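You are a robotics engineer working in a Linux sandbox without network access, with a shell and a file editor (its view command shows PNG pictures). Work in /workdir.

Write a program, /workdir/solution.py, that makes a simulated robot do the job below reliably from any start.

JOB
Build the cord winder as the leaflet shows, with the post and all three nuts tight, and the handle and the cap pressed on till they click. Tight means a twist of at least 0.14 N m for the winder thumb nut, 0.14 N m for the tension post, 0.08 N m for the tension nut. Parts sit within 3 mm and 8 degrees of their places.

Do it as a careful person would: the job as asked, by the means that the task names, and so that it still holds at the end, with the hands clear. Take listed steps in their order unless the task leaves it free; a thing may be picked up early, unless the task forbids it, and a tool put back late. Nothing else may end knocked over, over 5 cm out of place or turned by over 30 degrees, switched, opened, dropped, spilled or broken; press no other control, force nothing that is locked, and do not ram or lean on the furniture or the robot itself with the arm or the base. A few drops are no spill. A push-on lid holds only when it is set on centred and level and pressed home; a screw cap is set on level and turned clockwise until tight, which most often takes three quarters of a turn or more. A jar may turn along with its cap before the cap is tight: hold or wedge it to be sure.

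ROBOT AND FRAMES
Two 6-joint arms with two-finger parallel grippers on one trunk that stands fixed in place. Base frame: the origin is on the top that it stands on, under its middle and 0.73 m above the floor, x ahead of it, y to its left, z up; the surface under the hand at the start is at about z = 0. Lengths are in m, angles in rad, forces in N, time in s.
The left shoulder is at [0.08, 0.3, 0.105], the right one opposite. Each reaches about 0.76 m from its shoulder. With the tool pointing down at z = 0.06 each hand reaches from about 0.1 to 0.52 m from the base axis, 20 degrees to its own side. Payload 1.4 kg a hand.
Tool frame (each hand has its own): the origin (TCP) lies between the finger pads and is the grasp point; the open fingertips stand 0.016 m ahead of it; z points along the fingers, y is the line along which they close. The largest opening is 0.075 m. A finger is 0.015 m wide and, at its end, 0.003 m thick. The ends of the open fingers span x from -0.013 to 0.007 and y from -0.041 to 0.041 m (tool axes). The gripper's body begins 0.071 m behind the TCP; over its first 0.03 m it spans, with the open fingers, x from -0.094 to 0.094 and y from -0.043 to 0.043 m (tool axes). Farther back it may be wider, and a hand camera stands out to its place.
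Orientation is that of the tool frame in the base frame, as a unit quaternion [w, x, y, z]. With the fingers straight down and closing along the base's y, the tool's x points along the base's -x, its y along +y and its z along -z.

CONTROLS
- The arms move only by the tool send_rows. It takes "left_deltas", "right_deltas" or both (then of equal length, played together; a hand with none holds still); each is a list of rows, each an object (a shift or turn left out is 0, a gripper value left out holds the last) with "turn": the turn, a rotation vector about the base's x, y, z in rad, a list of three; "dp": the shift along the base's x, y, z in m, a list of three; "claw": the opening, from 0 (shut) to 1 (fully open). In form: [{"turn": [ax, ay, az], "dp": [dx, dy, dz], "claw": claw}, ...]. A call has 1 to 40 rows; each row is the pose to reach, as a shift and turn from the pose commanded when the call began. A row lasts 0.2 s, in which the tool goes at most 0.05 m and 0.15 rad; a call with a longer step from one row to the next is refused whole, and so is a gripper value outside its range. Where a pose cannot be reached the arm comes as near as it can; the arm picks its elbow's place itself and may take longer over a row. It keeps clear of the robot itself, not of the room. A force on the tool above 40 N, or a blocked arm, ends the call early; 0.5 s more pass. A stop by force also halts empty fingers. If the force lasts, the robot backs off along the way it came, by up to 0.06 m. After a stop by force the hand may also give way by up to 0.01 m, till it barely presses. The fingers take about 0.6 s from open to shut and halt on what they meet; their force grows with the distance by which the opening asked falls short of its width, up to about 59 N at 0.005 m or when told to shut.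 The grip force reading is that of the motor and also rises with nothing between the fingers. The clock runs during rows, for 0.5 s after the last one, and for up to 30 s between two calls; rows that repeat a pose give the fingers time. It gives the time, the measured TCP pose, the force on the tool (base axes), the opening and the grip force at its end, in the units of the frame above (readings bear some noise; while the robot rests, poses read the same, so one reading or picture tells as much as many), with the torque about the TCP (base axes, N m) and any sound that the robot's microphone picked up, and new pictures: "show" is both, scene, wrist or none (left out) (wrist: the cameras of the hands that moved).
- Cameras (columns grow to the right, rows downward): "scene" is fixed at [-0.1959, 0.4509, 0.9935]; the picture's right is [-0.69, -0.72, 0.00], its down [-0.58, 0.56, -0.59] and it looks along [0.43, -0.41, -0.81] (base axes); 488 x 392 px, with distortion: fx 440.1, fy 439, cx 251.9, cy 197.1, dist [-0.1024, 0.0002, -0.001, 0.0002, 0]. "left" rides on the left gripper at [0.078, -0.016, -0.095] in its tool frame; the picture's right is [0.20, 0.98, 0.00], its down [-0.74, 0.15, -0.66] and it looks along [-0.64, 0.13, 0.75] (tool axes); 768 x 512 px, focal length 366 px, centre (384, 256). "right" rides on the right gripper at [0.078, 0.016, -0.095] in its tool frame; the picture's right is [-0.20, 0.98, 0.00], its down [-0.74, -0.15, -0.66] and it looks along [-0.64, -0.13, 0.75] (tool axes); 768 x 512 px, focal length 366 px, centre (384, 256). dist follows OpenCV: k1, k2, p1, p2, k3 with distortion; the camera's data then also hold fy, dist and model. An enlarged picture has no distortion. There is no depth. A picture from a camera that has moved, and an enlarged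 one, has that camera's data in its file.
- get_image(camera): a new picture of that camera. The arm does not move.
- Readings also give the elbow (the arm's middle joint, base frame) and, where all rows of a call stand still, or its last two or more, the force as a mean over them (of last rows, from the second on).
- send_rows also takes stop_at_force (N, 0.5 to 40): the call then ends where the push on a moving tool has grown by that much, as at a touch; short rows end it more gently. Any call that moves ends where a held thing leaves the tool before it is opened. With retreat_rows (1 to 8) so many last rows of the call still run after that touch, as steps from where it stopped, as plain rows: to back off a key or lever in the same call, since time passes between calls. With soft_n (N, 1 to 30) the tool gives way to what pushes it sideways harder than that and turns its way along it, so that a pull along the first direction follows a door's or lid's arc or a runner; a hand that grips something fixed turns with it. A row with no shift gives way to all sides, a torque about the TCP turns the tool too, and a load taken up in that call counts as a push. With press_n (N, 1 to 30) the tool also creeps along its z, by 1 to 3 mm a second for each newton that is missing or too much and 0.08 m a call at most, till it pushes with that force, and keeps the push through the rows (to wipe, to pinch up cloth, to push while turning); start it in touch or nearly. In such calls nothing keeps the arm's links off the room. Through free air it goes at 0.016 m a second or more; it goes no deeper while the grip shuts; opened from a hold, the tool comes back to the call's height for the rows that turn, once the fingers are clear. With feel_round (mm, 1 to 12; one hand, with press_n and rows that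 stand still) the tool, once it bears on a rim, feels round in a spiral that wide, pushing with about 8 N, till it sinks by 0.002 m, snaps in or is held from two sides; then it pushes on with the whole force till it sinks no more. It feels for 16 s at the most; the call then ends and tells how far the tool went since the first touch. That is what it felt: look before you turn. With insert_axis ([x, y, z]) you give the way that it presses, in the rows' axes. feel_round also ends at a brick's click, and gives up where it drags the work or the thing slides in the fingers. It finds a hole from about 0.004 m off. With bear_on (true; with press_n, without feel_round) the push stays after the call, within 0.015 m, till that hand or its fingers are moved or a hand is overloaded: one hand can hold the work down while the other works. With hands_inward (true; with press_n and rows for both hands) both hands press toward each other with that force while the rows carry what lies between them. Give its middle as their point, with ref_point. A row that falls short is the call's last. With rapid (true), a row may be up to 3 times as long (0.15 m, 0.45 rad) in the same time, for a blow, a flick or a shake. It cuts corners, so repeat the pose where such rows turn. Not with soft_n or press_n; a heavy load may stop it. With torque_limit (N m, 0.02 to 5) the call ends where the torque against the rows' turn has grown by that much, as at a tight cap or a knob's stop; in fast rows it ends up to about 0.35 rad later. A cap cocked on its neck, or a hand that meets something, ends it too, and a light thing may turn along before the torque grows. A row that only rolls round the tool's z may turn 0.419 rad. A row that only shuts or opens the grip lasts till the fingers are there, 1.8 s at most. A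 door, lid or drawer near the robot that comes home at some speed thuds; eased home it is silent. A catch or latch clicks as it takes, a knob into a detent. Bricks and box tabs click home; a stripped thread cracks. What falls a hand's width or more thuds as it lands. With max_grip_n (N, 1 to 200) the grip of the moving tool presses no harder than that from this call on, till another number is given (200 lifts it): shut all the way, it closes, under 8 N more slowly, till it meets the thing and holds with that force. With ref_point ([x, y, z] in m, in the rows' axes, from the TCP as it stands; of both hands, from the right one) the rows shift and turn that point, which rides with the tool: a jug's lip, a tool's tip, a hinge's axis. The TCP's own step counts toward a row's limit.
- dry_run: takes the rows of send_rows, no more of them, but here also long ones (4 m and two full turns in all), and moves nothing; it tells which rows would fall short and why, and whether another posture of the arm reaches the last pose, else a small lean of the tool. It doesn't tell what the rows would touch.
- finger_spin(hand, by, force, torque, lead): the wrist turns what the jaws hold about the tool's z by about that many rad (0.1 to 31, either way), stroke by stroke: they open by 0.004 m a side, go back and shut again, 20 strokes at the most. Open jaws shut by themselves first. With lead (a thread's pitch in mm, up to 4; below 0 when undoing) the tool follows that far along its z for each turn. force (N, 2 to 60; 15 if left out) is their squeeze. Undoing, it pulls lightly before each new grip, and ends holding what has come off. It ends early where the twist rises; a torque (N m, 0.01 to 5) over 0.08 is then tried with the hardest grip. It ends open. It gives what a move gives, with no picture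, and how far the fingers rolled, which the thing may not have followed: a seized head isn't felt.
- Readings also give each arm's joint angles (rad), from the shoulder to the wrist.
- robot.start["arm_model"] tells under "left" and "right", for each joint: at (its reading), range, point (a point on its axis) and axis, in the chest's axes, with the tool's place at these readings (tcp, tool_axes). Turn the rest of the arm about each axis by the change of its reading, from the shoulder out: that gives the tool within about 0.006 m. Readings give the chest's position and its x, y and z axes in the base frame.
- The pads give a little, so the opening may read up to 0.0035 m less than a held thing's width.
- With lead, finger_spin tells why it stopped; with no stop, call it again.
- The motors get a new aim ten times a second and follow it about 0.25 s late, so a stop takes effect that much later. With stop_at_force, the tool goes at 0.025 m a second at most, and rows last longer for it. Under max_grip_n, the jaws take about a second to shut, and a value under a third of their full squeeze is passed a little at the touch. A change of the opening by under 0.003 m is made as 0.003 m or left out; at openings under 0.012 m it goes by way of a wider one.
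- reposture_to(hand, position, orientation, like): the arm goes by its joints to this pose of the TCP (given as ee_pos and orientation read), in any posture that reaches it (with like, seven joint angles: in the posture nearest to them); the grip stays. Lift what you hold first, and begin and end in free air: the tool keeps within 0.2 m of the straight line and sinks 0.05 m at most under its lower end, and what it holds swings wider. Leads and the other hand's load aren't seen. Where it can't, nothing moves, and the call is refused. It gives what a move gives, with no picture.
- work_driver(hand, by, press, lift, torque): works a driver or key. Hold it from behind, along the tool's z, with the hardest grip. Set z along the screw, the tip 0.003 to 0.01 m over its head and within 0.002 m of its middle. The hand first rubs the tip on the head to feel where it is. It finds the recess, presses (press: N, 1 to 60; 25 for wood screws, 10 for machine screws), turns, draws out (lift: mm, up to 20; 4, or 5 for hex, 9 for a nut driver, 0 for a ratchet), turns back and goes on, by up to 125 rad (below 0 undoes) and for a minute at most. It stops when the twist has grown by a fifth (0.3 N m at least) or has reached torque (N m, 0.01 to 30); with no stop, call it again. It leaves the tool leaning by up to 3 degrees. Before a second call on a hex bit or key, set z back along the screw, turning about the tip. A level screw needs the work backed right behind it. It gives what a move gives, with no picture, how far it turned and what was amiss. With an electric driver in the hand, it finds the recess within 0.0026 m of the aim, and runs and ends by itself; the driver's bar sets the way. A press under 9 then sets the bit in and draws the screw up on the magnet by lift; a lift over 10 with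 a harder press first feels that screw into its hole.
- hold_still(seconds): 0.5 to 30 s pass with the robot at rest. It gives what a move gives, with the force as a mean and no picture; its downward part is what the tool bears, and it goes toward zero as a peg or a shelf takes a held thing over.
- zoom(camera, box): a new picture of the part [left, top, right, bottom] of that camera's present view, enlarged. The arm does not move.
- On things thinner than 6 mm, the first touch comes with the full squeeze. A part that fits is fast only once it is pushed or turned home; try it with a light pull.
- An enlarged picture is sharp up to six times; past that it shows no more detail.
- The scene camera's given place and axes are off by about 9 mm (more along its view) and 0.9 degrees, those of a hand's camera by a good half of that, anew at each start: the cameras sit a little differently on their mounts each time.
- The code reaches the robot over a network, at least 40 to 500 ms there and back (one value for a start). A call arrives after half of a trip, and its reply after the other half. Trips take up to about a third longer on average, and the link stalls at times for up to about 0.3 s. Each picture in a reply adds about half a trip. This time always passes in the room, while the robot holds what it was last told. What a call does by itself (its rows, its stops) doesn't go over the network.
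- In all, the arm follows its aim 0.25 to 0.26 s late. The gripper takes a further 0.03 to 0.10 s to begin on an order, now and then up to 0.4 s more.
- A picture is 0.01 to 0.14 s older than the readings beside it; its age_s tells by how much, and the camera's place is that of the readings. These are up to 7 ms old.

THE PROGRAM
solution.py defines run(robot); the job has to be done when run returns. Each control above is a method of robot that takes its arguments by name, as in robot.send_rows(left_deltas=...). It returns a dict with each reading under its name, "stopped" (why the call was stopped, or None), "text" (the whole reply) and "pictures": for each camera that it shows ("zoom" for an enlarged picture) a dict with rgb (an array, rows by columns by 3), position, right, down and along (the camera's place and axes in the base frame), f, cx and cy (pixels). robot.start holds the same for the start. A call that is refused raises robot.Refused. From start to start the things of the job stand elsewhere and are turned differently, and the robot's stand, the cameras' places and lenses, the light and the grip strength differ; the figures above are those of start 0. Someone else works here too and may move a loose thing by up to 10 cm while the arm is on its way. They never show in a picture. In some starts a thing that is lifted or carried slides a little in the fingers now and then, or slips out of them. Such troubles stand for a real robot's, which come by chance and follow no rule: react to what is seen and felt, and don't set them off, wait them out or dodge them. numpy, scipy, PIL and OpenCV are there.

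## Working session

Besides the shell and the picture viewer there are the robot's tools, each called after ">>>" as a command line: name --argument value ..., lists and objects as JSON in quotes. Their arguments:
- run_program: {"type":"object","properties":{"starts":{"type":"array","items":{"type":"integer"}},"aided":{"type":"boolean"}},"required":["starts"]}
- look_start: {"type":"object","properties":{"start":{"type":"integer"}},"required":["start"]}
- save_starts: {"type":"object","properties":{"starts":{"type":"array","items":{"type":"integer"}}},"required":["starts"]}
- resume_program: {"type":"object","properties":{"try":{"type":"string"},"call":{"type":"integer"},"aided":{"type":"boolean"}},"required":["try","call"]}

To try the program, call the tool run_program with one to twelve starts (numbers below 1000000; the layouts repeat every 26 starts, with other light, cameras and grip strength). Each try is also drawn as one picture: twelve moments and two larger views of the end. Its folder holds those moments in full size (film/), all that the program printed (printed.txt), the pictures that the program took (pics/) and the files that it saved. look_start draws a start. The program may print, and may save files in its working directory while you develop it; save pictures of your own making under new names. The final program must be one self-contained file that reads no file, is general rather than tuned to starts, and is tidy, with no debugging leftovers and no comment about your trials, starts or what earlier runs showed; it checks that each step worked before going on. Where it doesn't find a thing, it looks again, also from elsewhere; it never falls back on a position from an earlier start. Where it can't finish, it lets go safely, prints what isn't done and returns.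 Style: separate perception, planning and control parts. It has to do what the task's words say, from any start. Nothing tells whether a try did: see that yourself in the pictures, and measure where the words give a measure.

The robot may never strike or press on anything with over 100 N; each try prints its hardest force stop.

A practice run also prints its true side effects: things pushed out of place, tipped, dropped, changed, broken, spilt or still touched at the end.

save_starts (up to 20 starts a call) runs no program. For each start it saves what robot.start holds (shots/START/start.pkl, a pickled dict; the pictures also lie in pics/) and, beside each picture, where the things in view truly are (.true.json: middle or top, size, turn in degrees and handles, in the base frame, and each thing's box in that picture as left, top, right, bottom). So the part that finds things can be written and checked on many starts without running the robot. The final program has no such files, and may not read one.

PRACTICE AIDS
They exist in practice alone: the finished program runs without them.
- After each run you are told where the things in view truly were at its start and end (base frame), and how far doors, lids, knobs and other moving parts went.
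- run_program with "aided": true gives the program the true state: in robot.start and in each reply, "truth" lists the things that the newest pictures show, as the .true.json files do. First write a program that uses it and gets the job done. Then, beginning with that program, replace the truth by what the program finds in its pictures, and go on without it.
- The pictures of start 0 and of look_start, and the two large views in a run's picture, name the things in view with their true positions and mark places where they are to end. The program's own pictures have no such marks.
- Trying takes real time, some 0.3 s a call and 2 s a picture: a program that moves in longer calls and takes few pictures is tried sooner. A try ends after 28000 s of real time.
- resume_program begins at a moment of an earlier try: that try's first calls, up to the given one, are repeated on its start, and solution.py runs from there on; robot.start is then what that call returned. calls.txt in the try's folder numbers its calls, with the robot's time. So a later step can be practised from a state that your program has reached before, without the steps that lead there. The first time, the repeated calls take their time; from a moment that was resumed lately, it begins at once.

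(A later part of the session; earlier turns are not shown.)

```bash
        hand = turned(arm.hand, swing_between(arm.hand[:3, 2], -EZ))
        hand[:3, 3] = self.axis + (kind.waists[0, 1] + 2 * MM + FINGER_TIP[0, 2]) * EZ
        arc = self.arc_of(hand)
        if arc is None:
            raise Trouble(f"there is no room to turn the {kind.name}")
        self.hold.release()
        at, turned_by = np.clip(0, *arc), 0.0
        arm.glide(turned(hand, at * EZ))
        DEV.say('  arc', np.array(arc) / DEG)  #DEV
        while turned_by < 16 * 2 * np.pi:
            arm.circle(hand, self.axis, at, arc[1])
            arm.grip(self.squeeze)
            if not self.hold.is_held():
                raise Trouble(f"the {kind.name} is not on its thread")
            stiff = self.stroke(hand, arc[1], arc[0])
            turned_by += arc[1] - arc[0]
            self.hold.release()
            at = self.angle_of(hand, arc[0])
            if stiff or turned_by > 7 * 2 * np.pi:
                start = min(arc[0] + 100 * DEG, arc[1])
                arm.circle(hand, self.axis, at, start)
                if self.tighten(hand, start, arc[0]):
                    return True
                self.hold.release()
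                at = self.angle_of(hand, start)
        return False

    def angle_of(self, hand, near):
        """By how much the hand is turned from a pose."""
        return near + wrap(azimuth(self.arm.hand[:3, 0]) - azimuth(hand[:3, 0]) - near)

    def start_thread(self):
        """Press lightly while turning the part back and then forward, without letting go of it."""
        hand = shifted(self.arm.hand, (self.axis - self.hold.pose[:3, 3]) * [1, 1, 0])
        arc = self.arc_of(hand)
        if arc and arc[0] <= 0 <= arc[1]:
            self.arm.grip(self.squeeze)
            self.stroke(hand, 0, arc[1], 2.5)
            self.stroke(hand, arc[1], arc[0], 2.5)

    def stroke(self, hand, start, end, force=1.5):
        """Turn with a light grip, in which a seated part slips. Tells whether the part resisted."""
        try:
            self.arm.circle(hand, self.axis, start, end, force)
        except Trouble:
            DEV.say('  stroke stopped', self.arm.reply['stopped'])  #DEV
            if np.linalg.norm(self.arm.force) > 20:
                raise
            return True
        DEV.stroke(self, hand, end)  #DEV
        return self.arm.twist > 0.07 + 0.35 * self.twist

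    def tighten(self, hand, start, end):
        """Turn by small steps with the hardest grip. Tells whether the twist rose well over what makes the part tight."""
        arm, enough, twists = self.arm, 0.11 + 1.8 * self.twist, [0.0]
        arm.grip(200)
        for angle in np.arange(start - 4 * DEG, end, -4 * DEG):
            arm.follow(arm.model.solve(turned(hand, angle * EZ)[None]))
            twists.append(arm.twist)
            DEV.twisted(self, hand, angle)  #DEV
            if twists[-1] > enough or len(twists) > 8 and max(twists) < 0.14:
                break
        return max(twists) > 0.85 * enough
E
cat > src/k_job.py <<'E'


# ======================================================================================
# The job
# ======================================================================================

class Step:
    """One part of the leaflet and its place on the plate, or on the crank wheel where x is None (lengths in mm).

    gates: the heights over its place at which it has to find a way in.
    tooth: the turn in degrees by which to feel for teeth or flats at the last gate.
    twist: the torque in N m that makes it tight. snaps: it is pressed on till it clicks.
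    end: the height over its place to which the hand leads it before it is fastened or let go."""

    def __init__(self, name, kind, x, z, gates, tooth=0, twist=0.0, snaps=False, flipped=False, end=-3):
        self.name, self.kind, self.on_crank, self.twist, self.snaps = name, kind, x is None, twist, snaps
        self.place = pose(np.array([PIN_X if x is None else x, 0, z]) * MM) @ (kind.flip if flipped else np.eye(4))
        self.gates, self.tooth, self.fastens, self.end = np.array(gates) * MM, tooth * DEG, bool(twist or snaps), end * MM


STEPS = [Step("reel pinion", PINION, REEL_X, 16, [80.4, 71.5]),
         Step("idler gear", IDLER, IDLER_X, 16, [26.4, 19.5, 9.4], tooth=4),
         Step("crank wheel", CRANK, CRANK_X, 16, [48, 39.5, 9.4], tooth=3),
         Step("crank handle", HANDLE, None, 38, [24], snaps=True, end=5),
         Step("idler cap", CAP, IDLER_X, 36.8, [5.6], snaps=True),
         Step("thumb nut on the crank wheel", THUMB_NUT, CRANK_X, 55, [9], twist=0.14, end=2),
         Step("drive flange", DRIVE_FLANGE, REEL_X, 29.5, [66.9, 56.5, 5.5], tooth=12),
         Step("reel core", CORE, REEL_X, 35.3, [61.1, 5.6]),
         Step("top flange", TOP_FLANGE, REEL_X, 73, [23.4, 13, 5.7]),
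         Step("thumb nut on the reel", THUMB_NUT, REEL_X, 87, [9.4], twist=0.14, end=2),
         Step("tension post", POST, POST_X, 5.9, [8.1], twist=0.14, end=1),
         Step("lower tension disc", DISC, POST_X, 46.7, [25.6], end=1.5),
         Step("upper tension disc", DISC, POST_X, 51.4, [24.6], flipped=True, end=1.5),
         Step("tension spring", SPRING, POST_X, 52.4, [23.6], end=1),
         Step("cord guide", GUIDE, SLOT_X, 2, [12]),
         Step("tension nut", TENSION_NUT, POST_X, 66, [10], twist=0.08, end=3)]


class Handling:
    """Finds loose parts and gets them into a hand in the right way."""

    def __init__(self, rig, survey):
        self.rig, self.room, self.survey = rig, rig.room, survey

    def rooms(self, part):
        return {arm.model: self.rig.room_of(arm).without(part) for arm in self.rig.arms.values()}

    def takings(self, part, awkward=False):
        grasps = grasps_of(part, ground_of(part, self.room.things), awkward)
        found = [taking for arm, room in self.rooms(part).items() for taking in takings_of(arm, room, part, grasps)]
        return sorted(found, key=lambda taking: taking.cost)

    def spots(self, part):
        ground = np.argwhere(grown(self.survey.tabletop, -12)) * SEARCH_GRID.pitch + SEARCH_GRID.corner
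        return free_spots(self.room.without(part), ground, list(self.rooms(part)), part)

    def find(self, kind, upright=1.0):
        """A loose part of a kind, freshly looked at; one with its z as upright as given is preferred."""
        for _ in range(5):
            if kind in self.survey.missing() and (kind is DISC or not self.survey.loose(kind)):
                self.survey.search([kind], self.survey.last_known.get(kind))
            parts = self.survey.loose(kind)
            if not parts:
                break
            part = min(parts, key=lambda part: -part.pose[2, 2] * upright)
            if self.survey.inspect(part):
                return part
        raise Trouble(f"the {kind.name} cannot be found")

    def plan(self, part, goal_for):
        """The cost of getting a part to a goal, the first taking, and the layover to which that leads, if any."""
        plans = []
        for awkward in (False, True):
            plans.append(plan_fetching(self.rooms(part), part, self.takings(part, awkward), goal_for, self.spots(part)))
            if plans[-1][1]:
                break
        return plans[-1]

    def fetch(self, step, goal_for):
        """Take the step's part so that it can be brought to its goal, first turning it or making room if need be."""
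        for _ in range(8):
            part = self.find(step.kind, step.place[2, 2])
            cost, taking, layover = self.plan(part, goal_for)
            DEV.say(' plan %.1f' % cost, taking and (taking.arm.side, round(taking.grasp.lean / DEG)), 'layover' if layover else '')  #DEV
            if taking is None:
                self.make_room(part, goal_for)
                continue
            hold = Hold.take(self.rig, part, taking)
            if layover is None:
                return hold
            hold.set_down(layover.goal_for(hold.grasp))
        raise Trouble(f"the {step.kind.name} cannot be brought the right way up")

    def make_room(self, part, goal_for):
        """Move one of the loose parts that keep the hands from a part."""
        neighbours = sorted((other for other in self.survey.loose() if other is not part),
                            key=lambda other: np.linalg.norm(other.middle - part.middle) - other.mesh.size)[:4]
        things = self.room.things
        for group in [[other] for other in neighbours] + [neighbours]:
            self.room.things = [thing for thing in things if thing not in group]
            helps = self.plan(part, goal_for)[1] is not None
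            self.room.things = things
            if helps and any(self.set_aside(other) for other in group):
                return
        raise Trouble(f"the {part.kind.name} cannot be taken as it lies")

    def set_aside(self, part):
        """Move a part to a roomy place. Tells whether that could be done, or the part has gone by itself."""
        if not self.survey.inspect(part):
            return True
        layover = Layover(part, self.spots(part))
        for awkward in (False, True):
            taking = plan_transfer(self.rooms(part), self.takings(part, awkward), layover.goal_for)[1]
            if taking:
                DEV.say(' aside', part.kind.name, taking.arm.side, round(taking.grasp.lean / DEG))  #DEV
                hold = Hold.take(self.rig, part, taking)
                hold.set_down(layover.goal_for(hold.grasp))
                return True
        return False

    def put_away(self, hold):
        """Leave a part that is in a hand at a roomy place, or else where it was taken."""
        lying = Thing(hold.part.mesh, hold.kind.flip, hold.kind)
        goal = Layover(lying, self.spots(hold.part)).goal_for(hold.grasp)
        hold.set_down(Goal(np.concatenate([goal.poses, hold.origin[None]]), np.r_[goal.costs, 20], goal.lift))


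class Job:
    """Builds the winder step by step."""

    def __init__(self, robot):
        self.rig = Rig(robot)
        self.room, self.survey, self.handling = self.rig.room, None, None
        self.placed, self.fastened, self.done = {}, set(), []

    def prepare(self):
        """Find everything, and clear the plate."""
        self.survey = Survey(self.rig, *self.rig.get_bearings())
        self.handling = Handling(self.rig, self.survey)
        self.survey.search(KIT)
        self.room.things = [thing for thing in self.room.things if thing.mesh is not LOW_THINGS]
        DEV.surveyed(self)  #DEV

    def persist(self, action, tries):
        """Repeat an action till it tells that it is done, recovering from troubles. Tells whether it came to that."""
        for _ in range(tries):
            try:
                self.recover()
                if action():
                    return True
            except Trouble as trouble:
                print("Trying again, as", trouble)
                self.rig.troubled = True
        return False

    def recover(self):
        """After a trouble, get the working hand empty and clear."""
        hold, arm = self.rig.hold, self.rig.working
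        if hold and hold.part in self.survey.mounted:
            hold.let_go(30 * MM)
        elif hold and hold.is_held():
            hold.arm.rise(20 * MM)
            self.handling.put_away(hold)
        elif hold:
            hold.part.pose, self.rig.hold = hold.pose, None
            self.survey.forget(hold.part)
        if self.rig.troubled and arm:
            arm.relax()
            arm.set_gap(min(arm.gap + 8 * MM * (arm.gap < self.rig.NARROW or arm.squeezing), FULL_OPENING))
            arm.rise(30 * MM)
        self.rig.troubled = False

    def clear_plate(self):
        """Move one loose part off the plate. Tells whether none is left that could be moved."""
        plate = Room(thing for thing in self.room.things if thing.mesh is PLATE)
        for part in self.survey.loose():
            over = apply(part.pose, part.kind.skin[:, :3]) * [1, 1, 0] + 5 * MM * EZ
            if plate.gaps(over, 0.0, 10 * MM).min() < -4 * MM and self.handling.set_aside(part):
                return False
        return True

    def build(self):
        for step in STEPS:
            DEV.step(self, step)  #DEV
            self.persist(self.clear_plate, 8)
            if not self.persist(functools.partial(self.advance, step), 12):
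                return
            self.done.append(step)

    def finish(self):
        """Let go, park the arms and tell what is not done."""
        self.persist(lambda: self.rig.working is None or self.rig.park(self.rig.working) is None, 4)
        left = [step.name for step in STEPS if step not in self.done]
        print("Not done: " + ", ".join(left) if left else "The cord winder is built.")

    @property
    def crank(self):
        return next((part for part in self.placed.values() if part.kind is CRANK), None)

    def seat_of(self, step):
        return (self.crank.pose if step.on_crank else self.rig.calibration.plate) @ step.place

    def goal_of(self, step, grasp):
        """The ways to put a step's part, so held, in its place; one to be pressed or screwed is best held from above."""
        kind = step.kind
        turns = np.pi + np.arange(-75, 76, 7.5) * DEG if kind is CRANK else np.array([0, np.pi]) if kind is GUIDE else full_circle(24)
        costs = 3 * np.abs(turns - np.pi) * (kind is CRANK) + 2.0 * (step.fastens and grasp.lean > 10 * DEG)
        return Goal(spun(self.seat_of(step), turns), costs, step.gates[0] + 9 * MM)

    def advance(self, step):
        """Bring a step's part one stage on: onto its spindle, down to its seat, or fast. Tells whether it is built in."""
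        height = self.check(step) if step in self.placed else None
        if height is not None and height < 2.5 * MM and (step in self.fastened or not step.fastens):
            return True
        hold, seat = self.put_on(step) if height is None else self.retake(step, height)
        for gate in step.gates[1:]:
            if height is None or gate < height + 3 * MM:
                seat = hold.lead_through(seat, gate, step.tooth * (gate == step.gates[-1]))
            if seat is None:
                raise Trouble(f"the {step.name} does not go down")
        if height is not None or step.gates[-1] - 7 * MM > step.end:
            hold.glide(shifted(seat, step.end * EZ), 5 * MM)
        left = hold.pose
        if step.fastens and hold.grasp.lean < 12 * DEG:
            if hold.press_home() if step.snaps else Screwing(hold, seat, step.twist).run():
                self.fastened.add(step)
            left = seat
        hold.let_go(max(30 * MM, step.gates[0] - 12 * MM), left)
        return False

    def sight_seat(self, step, arm, view, load=()):
        """The motion that takes a step's seat from where it is thought to be to where a view shows it."""
        shift = self.rig.misplacement(view, load)
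        if step.on_crank:
            crank = self.crank
            picture = arm.enlarged(view, crank.middle, crank.mesh.size + 10 * MM)
            fit = fit_seated(view, picture, CRANK, shift @ crank.pose, [*self.room.without(crank).things, *load])
            DEV.say('  crank', fit.support, fit.visible, difference(view.camera @ fit.pose, shift @ crank.pose) * DEV.U6)  #DEV
            if fit.support > 0.35:
                seen, before = view.camera @ fit.pose, shift @ self.seat_of(step)
                crank.pose = upright(*crank.pose[:3, 3], azimuth((inv(shift) @ seen)[:3, 0]))
                shift = shifted(shift, (apply(seen, step.place[:3, 3]) - before[:3, 3]) * [1, 1, 0])
        return shift

    def put_on(self, step):
        """Fetch the step's part and lead it past its first gate. Gives the hold and the seat as the hand finds it."""
        hold = self.handling.fetch(step, functools.partial(self.goal_of, step))
        goal = self.goal_of(step, hold.grasp)
        turn = inv(self.seat_of(step)) @ hold.carry_over(goal)
        self.rig.listen()
        for _ in range(3):
            view, planned = hold.look(), self.seat_of(step) @ turn
            seat = self.sight_seat(step, hold.arm, view, [Thing(hold.part.mesh, hold.pose, hold.kind)]) @ planned
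            DEV.hover(hold, seat, planned)  #DEV
            if step.kind is POST:
                hold.gauge(view, shifted(seat, step.gates[0] * EZ + 9 * MM * self.rig.calibration.plate[:3, 0]))
            found = hold.lead_through(seat, step.gates[0])
            if found is not None:
                self.placed[step] = hold.part
                self.survey.mounted.add(hold.part)
                self.fastened.discard(step)
                return hold, found
            hold.glide(shifted(seat, goal.lift * EZ))
        raise Trouble(f"the {step.name} does not go on")

    def retake(self, step, height):
        """Grip a part that is on its spindle at a height over its seat; a part to be fastened is gripped from above."""
        part = self.placed[step]
        ground = part.kind.bottom(part.pose) - 5 * MM * (part.kind is DISC)
        grasps = [grasp for grasp in grasps_of(part, ground) if grasp.lean < 10 * DEG or not step.fastens]
        takings = [taking for arm, room in self.handling.rooms(part).items() for taking in takings_of(arm, room, part, grasps)]
        if not takings:
            raise Trouble(f"the {step.name} cannot be gripped where it is")
        taking = min(takings, key=lambda taking: taking.cost + 3 * taking.grasp.lean)
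        arm = self.rig.arms[taking.arm.side]
        part.pose = self.sight_seat(step, arm, Hold.hover(self.rig, arm, part, taking)) @ part.pose
        Hold.come_down(arm, part, taking.grasp)
        return Hold.close(self.rig, arm, part, taking.grasp), shifted(part.pose, -height * EZ)

    def check(self, step):
        """How high over its seat a placed part is seen to be; None if it is not there after all."""
        part, avoid, best = self.placed[step], [], None
        rises = np.unique(np.round(np.r_[0, 4 * MM, 8 * MM, step.gates[1:], step.gates[0] - 4 * MM], 3))
        for attempt in range(3):
            arm = self.rig.working
            near = arm and not attempt and np.linalg.norm(arm.hand[:3, 3] - part.middle) < 0.13
            arm, view = (arm, self.rig.look(arm)) if near else self.rig.look_at(part.middle, part.mesh.size, avoid)
            avoid.append(unit(view.camera[:3, 3] - part.middle))
            seat = self.seat_of(step)
            seat = turned(seat, (azimuth(part.pose[:3, 0]) - azimuth(seat[:3, 0])) * EZ)
            shown = self.sight_seat(step, arm, view) @ seat
            picture = arm.enlarged(view, part.middle, part.mesh.size + 12 * MM + 0.5 * rises[-1])
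            others = self.room.without(part).things
            fit = fit_seated(view, picture, step.kind, shown, others, rises)
            seen = Thing(part.mesh, view.camera @ fit.pose, part.kind)
            miss = difference(seen.pose, shown)
            DEV.checked(view, step, fit, miss, shown)  #DEV
            if fit.visible > 0.25 and np.linalg.norm(miss[:2]) < 3.5 * MM and Scan(view).has_colour(seen, others):
                best = max(best or (0,), (fit.support, miss[2], miss[5]))
                if fit.support > 0.4 and miss[2] < 2.5 * MM or fit.support > 0.5 and step.fastens and step not in self.fastened:
                    break
        if best is None or best[0] < 0.3:
            self.survey.forget(self.placed.pop(step))
            return None
        _, height, turn = best
        seat = self.seat_of(step)
        seat = turned(seat, (azimuth(part.pose[:3, 0]) - azimuth(seat[:3, 0]) + turn) * EZ)
        part.pose = shifted(seat, height * (height > 2.5 * MM) * EZ)
        return height


def run(robot):
    job = Job(robot)
    DEV.job = job  #DEV
    try:
        job.prepare()
        job.build()
    except Trouble as trouble:
        print("Giving up, as", trouble)
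        job.rig.troubled = True
    job.finish()
E
python3 - <<'E'
exec(open('/workdir/tools/ed.py').read())
edit('f_finding.py',('def holders_near','''def ground_of(part, things):
    """The height of what a part lies on; under a disc on its peg that is the board."""
    bottom = part.kind.bottom(part.pose)
    return max(min(level_under(things, part.middle), bottom), bottom - 10 * MM)


def holders_near'''))
edit('f_scanning.py',('    def leads(self','''    def has_colour(self, part, things):
        """Whether what can be seen of a fitted part has its colour."""
        inside = self.outline(part.mesh, part.pose) & self.plain(part, [thing for thing in things if thing.middle[2] > part.middle[2]])
        DEV.say('  colour', inside.sum(), self.coloured(part.kind)[inside].mean() if inside.any() else 0)  #DEV
        return inside.any() and self.coloured(part.kind)[inside].mean() > 0.25

    def leads(self'''))
edit('h_control.py',('    def touch_down(','''    def rise(self, most):
        """Go straight up as far as the arm can, up to a height."""
        heights = np.linspace(most, 0, 7)[:-1]
        able = self.kinematics.margin(self.model.solve(np.array([backed_off(self.hand, height) for height in heights]))) > 0.02
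        if able.any():
            self.withdraw(heights[able.argmax()])

    def touch_down('''),
('''        self.aim, self.way, self.heard = None, np.zeros(6), ""''','''        self.aim, self.way, self.heard, self.squeezing = None, np.zeros(6), "", False'''),
('''                deltas[0]["claw"] = float(np.clip(claw / FULL_OPENING, 0, 1))''','''                deltas[0]["claw"], self.squeezing = float(np.clip(claw / FULL_OPENING, 0, 1)), claw == 0'''))
edit('i_rig.py',("self.working, self.hold, self.last_view = None, None, {}","self.working, self.hold, self.troubled, self.last_view = None, None, False, {}"),
('    def first_views(','''    def listen(self):
        for arm in self.arms.values():
            arm.heard = ""

    def clicked(self):
        """Whether something has clicked since the robot began to listen."""
        return any(word in arm.heard for arm in self.arms.values() for word in ("snap", "click"))

    def first_views('''))
edit('i_survey.py',("(reach < 0.8) & (tall.gaps(self.POINTS, 0.0, 10 * MM) > 0) * np.where(self.tabletop, 1, 0.3 * grown(self.tabletop, 20))[cells].astype(bool)","(reach < 0.8) & (tall.gaps(self.POINTS, 0.0, 10 * MM) > 0) & grown(self.tabletop, 20)[cells]"))
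E
cat > exp/full.py <<'E'
# development wrapper: logs to log.txt, prints little
import os,time,traceback,builtins,pickle
KN={'crank wheel':CRANK,'idler gear':IDLER,'reel pinion':PINION,'drive flange':DRIVE_FLANGE,'reel core':CORE,'top flange':TOP_FLANGE,'tension disc':DISC,'tension spring':SPRING,'cord guide':GUIDE,'winder thumb nut':THUMB_NUT,'idler cap':CAP,'crank handle':HANDLE,'tension post':POST,'tension nut':TENSION_NUT}
MESHES={n:m for n,m in globals().items() if isinstance(m,Mesh)}
def freeze(things): return [(t.kind.name if t.kind else next(n for n,m in MESHES.items() if m is t.mesh),np.float32(t.pose)) for t in things]
class DEV:
    U6=np.array([1e3]*3+[1/DEG]*3); robot=None; f=None; job=None; pics=0
    def say(*a):
        if DEV.f: builtins.print('%4d'%(DEV.robot._n-1),*[np.round(x,2 if np.abs(x).max()<1 else 1) if isinstance(x,(float,np.floating,np.ndarray)) else x for x in a],file=DEV.f,flush=True)
    def view(rig,v): v.n=DEV.robot._n-1; DEV.robot.note('view',side=v.side,q=v.q,lag=v.lag,gap=v.gap,mount=v.arm.mount,errors=v.arm.errors.copy(),things=freeze(rig.room.things),plate=rig.calibration.plate)
    def note(tag,v,part=None,fit=None,**kw): DEV.robot.note(tag,view=v.n,errors=v.arm.errors.copy(),kind=part and part.kind.name,pose=part and part.pose,fit=fit and (fit.pose,fit.support,fit.visible),**kw)
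    def true(arm,kind,near):
        c=[th for th in arm.reply.get('truth',[]) if KN.get(th['name']) is kind]
        return min(c,key=lambda th:np.linalg.norm(th['centre']-near)) if c else None
    def tz(hold):
        m=apply(hold.pose,hold.kind.mesh.centre); th=DEV.true(hold.arm,hold.kind,m)
        return '' if th is None else 'true z %.0f (est %.1f) tilt %d yaw %d'%(th['centre'][2]*1e3,m[2]*1e3,th['tilt'],th['yaw'])
    def gate(hold,gate,k,e0,e1): DEV.say('  gate %.1f try %d'%(gate*1e3,k),e0*1e3,e1*1e3,hold.arm.force,DEV.tz(hold))
    def hover(hold,seat,planned): DEV.say('  hover lean %.0f gap %.1f'%(hold.grasp.lean/DEG,hold.arm.gap*1e3),difference(seat,planned)*DEV.U6,DEV.tz(hold))
    def stroke(s,hand,end): DEV.say('  stroke tw %.2f lag %.1f dz %.1f gap %.1f'%(s.arm.twist,(s.angle_of(hand,end)-end)/DEG,(s.arm.hand[2,3]-hand[2,3])*1e3,s.arm.gap*1e3),s.arm.force,DEV.tz(s.hold),s.arm.heard)
    def twisted(s,hand,a): DEV.say('   twist %.2f at %.1f lag %.1f'%(s.arm.twist,a/DEG,(s.angle_of(hand,a)-a)/DEG),s.arm.force,DEV.tz(s.hold),s.arm.heard)
    def found(scan,part,g,new):
        ok=scan.bears_out(part); f=DEV.fits[part.kind]; DEV.say('  found' if ok and new else '  reject',part.kind.name,part.middle*1e3,'tilt %.0f sup %.2f vis %.2f'%(tilt_of(part.pose)/DEG,f.support,f.visible),DEV.share,g.__name__[:4]); DEV.note('found',scan.view,part,f)
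    def inspected(v,part,fits,poll):
        DEV.say(' inspect',part.kind.name,v.side,part.middle*1e3,' '.join('%.0f/z%.0f/%.2f/%.2f'%(tilt_of(v.camera@f.pose)/DEG,part.kind.bottom(v.camera@f.pose)*1e3,f.support,f.evidence/fits[0].evidence) for f in fits[:5]),'lead %.2f'%poll.result()[1] if poll.votes else 'none'); DEV.note('inspect',v,part,fits[0] if fits else None)
    def checked(v,step,fit,miss,shown): DEV.say(' check sup %.2f vis %.2f'%(fit.support,fit.visible),miss*DEV.U6); DEV.note('check',v,Thing(step.kind.mesh,shown,step.kind),fit,step=step.name)
    def surveyed(job): DEV.say('surveyed; missing',[k.name for k in job.survey.missing()],len(job.survey.loose()),'cpu %.0f'%time.process_time())
    def step(job,step): DEV.say('STEP',step.name,'t %.0f cpu %.0f'%(max(a.reply['clock'] for a in job.rig.arms.values()),time.process_time()))
def print(*a):
    DEV.say('PRINT',*a)
    if not str(a[0]).startswith('Trying'): builtins.print(*a)
real_run=run
def run(robot):
    np.set_printoptions(suppress=True,linewidth=200); DEV.robot=dev.Recorder(robot); DEV.f=open('log.txt','w')
    try: real_run(DEV.robot)
    except Exception: DEV.say('CRASH',traceback.format_exc()); traceback.print_exc(limit=-2)
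    import resource; builtins.print('cpu %.0f mem %d'%(time.process_time(),resource.getrusage(0).ru_maxrss//1024))
E
tools/useexp.sh exp/full.py; python3 -c "
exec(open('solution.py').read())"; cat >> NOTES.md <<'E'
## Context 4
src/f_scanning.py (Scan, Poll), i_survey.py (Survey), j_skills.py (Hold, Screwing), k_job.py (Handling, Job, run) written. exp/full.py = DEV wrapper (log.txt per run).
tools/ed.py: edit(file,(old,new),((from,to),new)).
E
```

```text
(no output)
```

```bash
cd /workdir; ls; wc -l src/*.py exp/full.py; cat exp/full.py; cat solution.py; cat tools/useexp.sh
```

```text
exp
pics
runs
shots
solution.py
src
start0
tools
v
   246 src/a_geometry.py
   167 src/b_mesh.py
   185 src/c_models.py
   194 src/d_picture.py
   199 src/e_calibration.py
   340 src/f_finding.py
   207 src/f_scanning.py
   425 src/g_planning.py
   211 src/h_control.py
   167 src/i_rig.py
   179 src/i_survey.py
   238 src/j_skills.py
   321 src/k_job.py
    37 exp/full.py
  3116 total
# development wrapper: logs to log.txt, prints little
import os,time,traceback,builtins,pickle
KN={'crank wheel':CRANK,'idler gear':IDLER,'reel pinion':PINION,'drive flange':DRIVE_FLANGE,'reel core':CORE,'top flange':TOP_FLANGE,'tension disc':DISC,'tension spring':SPRING,'cord guide':GUIDE,'winder thumb nut':THUMB_NUT,'idler cap':CAP,'crank handle':HANDLE,'tension post':POST,'tension nut':TENSION_NUT}
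MESHES={n:m for n,m in globals().items() if isinstance(m,Mesh)}
def freeze(things): return [(t.kind.name if t.kind else next(n for n,m in MESHES.items() if m is t.mesh),np.float32(t.pose)) for t in things]
class DEV:
    U6=np.array([1e3]*3+[1/DEG]*3); robot=None; f=None; job=None; pics=0
    def say(*a):
        if DEV.f: builtins.print('%4d'%(DEV.robot._n-1),*[np.round(x,2 if np.abs(x).max()<1 else 1) if isinstance(x,(float,np.floating,np.ndarray)) else x for x in a],file=DEV.f,flush=True)
    def view(rig,v): v.n=DEV.robot._n-1; DEV.robot.note('view',side=v.side,q=v.q,lag=v.lag,gap=v.gap,mount=v.arm.mount,errors=v.arm.errors.copy(),things=freeze(rig.room.things),plate=rig.calibration.plate)
    def note(tag,v,part=None,fit=None,**kw): DEV.robot.note(tag,view=v.n,errors=v.arm.errors.copy(),kind=part and part.kind.name,pose=part and part.pose,fit=fit and (fit.pose,fit.support,fit.visible),**kw)
    def true(arm,kind,near):
        c=[th for th in arm.reply.get('truth',[]) if KN.get(th['name']) is kind]
        return min(c,key=lambda th:np.linalg.norm(th['centre']-near)) if c else None
    def tz(hold):
        m=apply(hold.pose,hold.kind.mesh.centre); th=DEV.true(hold.arm,hold.kind,m)
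        return '' if th is None else 'true z %.0f (est %.1f) tilt %d yaw %d'%(th['centre'][2]*1e3,m[2]*1e3,th['tilt'],th['yaw'])
    def gate(hold,gate,k,e0,e1): DEV.say('  gate %.1f try %d'%(gate*1e3,k),e0*1e3,e1*1e3,hold.arm.force,DEV.tz(hold))
    def hover(hold,seat,planned): DEV.say('  hover lean %.0f gap %.1f'%(hold.grasp.lean/DEG,hold.arm.gap*1e3),difference(seat,planned)*DEV.U6,DEV.tz(hold))
    def stroke(s,hand,end): DEV.say('  stroke tw %.2f lag %.1f dz %.1f gap %.1f'%(s.arm.twist,(s.angle_of(hand,end)-end)/DEG,(s.arm.hand[2,3]-hand[2,3])*1e3,s.arm.gap*1e3),s.arm.force,DEV.tz(s.hold),s.arm.heard)
    def twisted(s,hand,a): DEV.say('   twist %.2f at %.1f lag %.1f'%(s.arm.twist,a/DEG,(s.angle_of(hand,a)-a)/DEG),s.arm.force,DEV.tz(s.hold),s.arm.heard)
    def found(scan,part,g,new):
        ok=scan.bears_out(part); f=DEV.fits[part.kind]; DEV.say('  found' if ok and new else '  reject',part.kind.name,part.middle*1e3,'tilt %.0f sup %.2f vis %.2f'%(tilt_of(part.pose)/DEG,f.support,f.visible),DEV.share,g.__name__[:4]); DEV.note('found',scan.view,part,f)
    def inspected(v,part,fits,poll):
        DEV.say(' inspect',part.kind.name,v.side,part.middle*1e3,' '.join('%.0f/z%.0f/%.2f/%.2f'%(tilt_of(v.camera@f.pose)/DEG,part.kind.bottom(v.camera@f.pose)*1e3,f.support,f.evidence/fits[0].evidence) for f in fits[:5]),'lead %.2f'%poll.result()[1] if poll.votes else 'none'); DEV.note('inspect',v,part,fits[0] if fits else None)
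    def checked(v,step,fit,miss,shown): DEV.say(' check sup %.2f vis %.2f'%(fit.support,fit.visible),miss*DEV.U6); DEV.note('check',v,Thing(step.kind.mesh,shown,step.kind),fit,step=step.name)
    def surveyed(job): DEV.say('surveyed; missing',[k.name for k in job.survey.missing()],len(job.survey.loose()),'cpu %.0f'%time.process_time())
    def step(job,step): DEV.say('STEP',step.name,'t %.0f cpu %.0f'%(max(a.reply['clock'] for a in job.rig.arms.values()),time.process_time()))
def print(*a):
    DEV.say('PRINT',*a)
    if not str(a[0]).startswith('Trying'): builtins.print(*a)
real_run=run
def run(robot):
    np.set_printoptions(suppress=True,linewidth=200); DEV.robot=dev.Recorder(robot); DEV.f=open('log.txt','w')
    try: real_run(DEV.robot)
    except Exception: DEV.say('CRASH',traceback.format_exc()); traceback.print_exc(limit=-2)
    import resource; builtins.print('cpu %.0f mem %d'%(time.process_time(),resource.getrusage(0).ru_maxrss//1024))
import sys; sys.path.insert(0,'/workdir/tools')
import dev; dev.one_thread(); dev.load_src(globals())
# development wrapper: logs to log.txt, prints little
import os,time,traceback,builtins,pickle
KN={'crank wheel':CRANK,'idler gear':IDLER,'reel pinion':PINION,'drive flange':DRIVE_FLANGE,'reel core':CORE,'top flange':TOP_FLANGE,'tension disc':DISC,'tension spring':SPRING,'cord guide':GUIDE,'winder thumb nut':THUMB_NUT,'idler cap':CAP,'crank handle':HANDLE,'tension post':POST,'tension nut':TENSION_NUT}
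MESHES={n:m for n,m in globals().items() if isinstance(m,Mesh)}
def freeze(things): return [(t.kind.name if t.kind else next(n for n,m in MESHES.items() if m is t.mesh),np.float32(t.pose)) for t in things]
class DEV:
    U6=np.array([1e3]*3+[1/DEG]*3); robot=None; f=None; job=None; pics=0
    def say(*a):
        if DEV.f: builtins.print('%4d'%(DEV.robot._n-1),*[np.round(x,2 if np.abs(x).max()<1 else 1) if isinstance(x,(float,np.floating,np.ndarray)) else x for x in a],file=DEV.f,flush=True)
    def view(rig,v): v.n=DEV.robot._n-1; DEV.robot.note('view',side=v.side,q=v.q,lag=v.lag,gap=v.gap,mount=v.arm.mount,errors=v.arm.errors.copy(),things=freeze(rig.room.things),plate=rig.calibration.plate)
    def note(tag,v,part=None,fit=None,**kw): DEV.robot.note(tag,view=v.n,errors=v.arm.errors.copy(),kind=part and part.kind.name,pose=part and part.pose,fit=fit and (fit.pose,fit.support,fit.visible),**kw)
    def true(arm,kind,near):
        c=[th for th in arm.reply.get('truth',[]) if KN.get(th['name']) is kind]
        return min(c,key=lambda th:np.linalg.norm(th['centre']-near)) if c else None
    def tz(hold):
        m=apply(hold.pose,hold.kind.mesh.centre); th=DEV.true(hold.arm,hold.kind,m)
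        return '' if th is None else 'true z %.0f (est %.1f) tilt %d yaw %d'%(th['centre'][2]*1e3,m[2]*1e3,th['tilt'],th['yaw'])
    def gate(hold,gate,k,e0,e1): DEV.say('  gate %.1f try %d'%(gate*1e3,k),e0*1e3,e1*1e3,hold.arm.force,DEV.tz(hold))
    def hover(hold,seat,planned): DEV.say('  hover lean %.0f gap %.1f'%(hold.grasp.lean/DEG,hold.arm.gap*1e3),difference(seat,planned)*DEV.U6,DEV.tz(hold))
    def stroke(s,hand,end): DEV.say('  stroke tw %.2f lag %.1f dz %.1f gap %.1f'%(s.arm.twist,(s.angle_of(hand,end)-end)/DEG,(s.arm.hand[2,3]-hand[2,3])*1e3,s.arm.gap*1e3),s.arm.force,DEV.tz(s.hold),s.arm.heard)
    def twisted(s,hand,a): DEV.say('   twist %.2f at %.1f lag %.1f'%(s.arm.twist,a/DEG,(s.angle_of(hand,a)-a)/DEG),s.arm.force,DEV.tz(s.hold),s.arm.heard)
    def found(scan,part,g,new):
        ok=scan.bears_out(part); f=DEV.fits[part.kind]; DEV.say('  found' if ok and new else '  reject',part.kind.name,part.middle*1e3,'tilt %.0f sup %.2f vis %.2f'%(tilt_of(part.pose)/DEG,f.support,f.visible),DEV.share,g.__name__[:4]); DEV.note('found',scan.view,part,f)
    def inspected(v,part,fits,poll):
        DEV.say(' inspect',part.kind.name,v.side,part.middle*1e3,' '.join('%.0f/z%.0f/%.2f/%.2f'%(tilt_of(v.camera@f.pose)/DEG,part.kind.bottom(v.camera@f.pose)*1e3,f.support,f.evidence/fits[0].evidence) for f in fits[:5]),'lead %.2f'%poll.result()[1] if poll.votes else 'none'); DEV.note('inspect',v,part,fits[0] if fits else None)
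    def checked(v,step,fit,miss,shown): DEV.say(' check sup %.2f vis %.2f'%(fit.support,fit.visible),miss*DEV.U6); DEV.note('check',v,Thing(step.kind.mesh,shown,step.kind),fit,step=step.name)
    def surveyed(job): DEV.say('surveyed; missing',[k.name for k in job.survey.missing()],len(job.survey.loose()),'cpu %.0f'%time.process_time())
    def step(job,step): DEV.say('STEP',step.name,'t %.0f cpu %.0f'%(max(a.reply['clock'] for a in job.rig.arms.values()),time.process_time()))
def print(*a):
    DEV.say('PRINT',*a)
    if not str(a[0]).startswith('Trying'): builtins.print(*a)
real_run=run
def run(robot):
    np.set_printoptions(suppress=True,linewidth=200); DEV.robot=dev.Recorder(robot); DEV.f=open('log.txt','w')
    try: real_run(DEV.robot)
    except Exception: DEV.say('CRASH',traceback.format_exc()); traceback.print_exc(limit=-2)
    import resource; builtins.print('cpu %.0f mem %d'%(time.process_time(),resource.getrusage(0).ru_maxrss//1024))
#!/bin/bash
cat > /workdir/solution.py <<F
import sys; sys.path.insert(0,'/workdir/tools')
import dev; dev.one_thread(); dev.load_src(globals())
F
cat "$@" >> /workdir/solution.py
```

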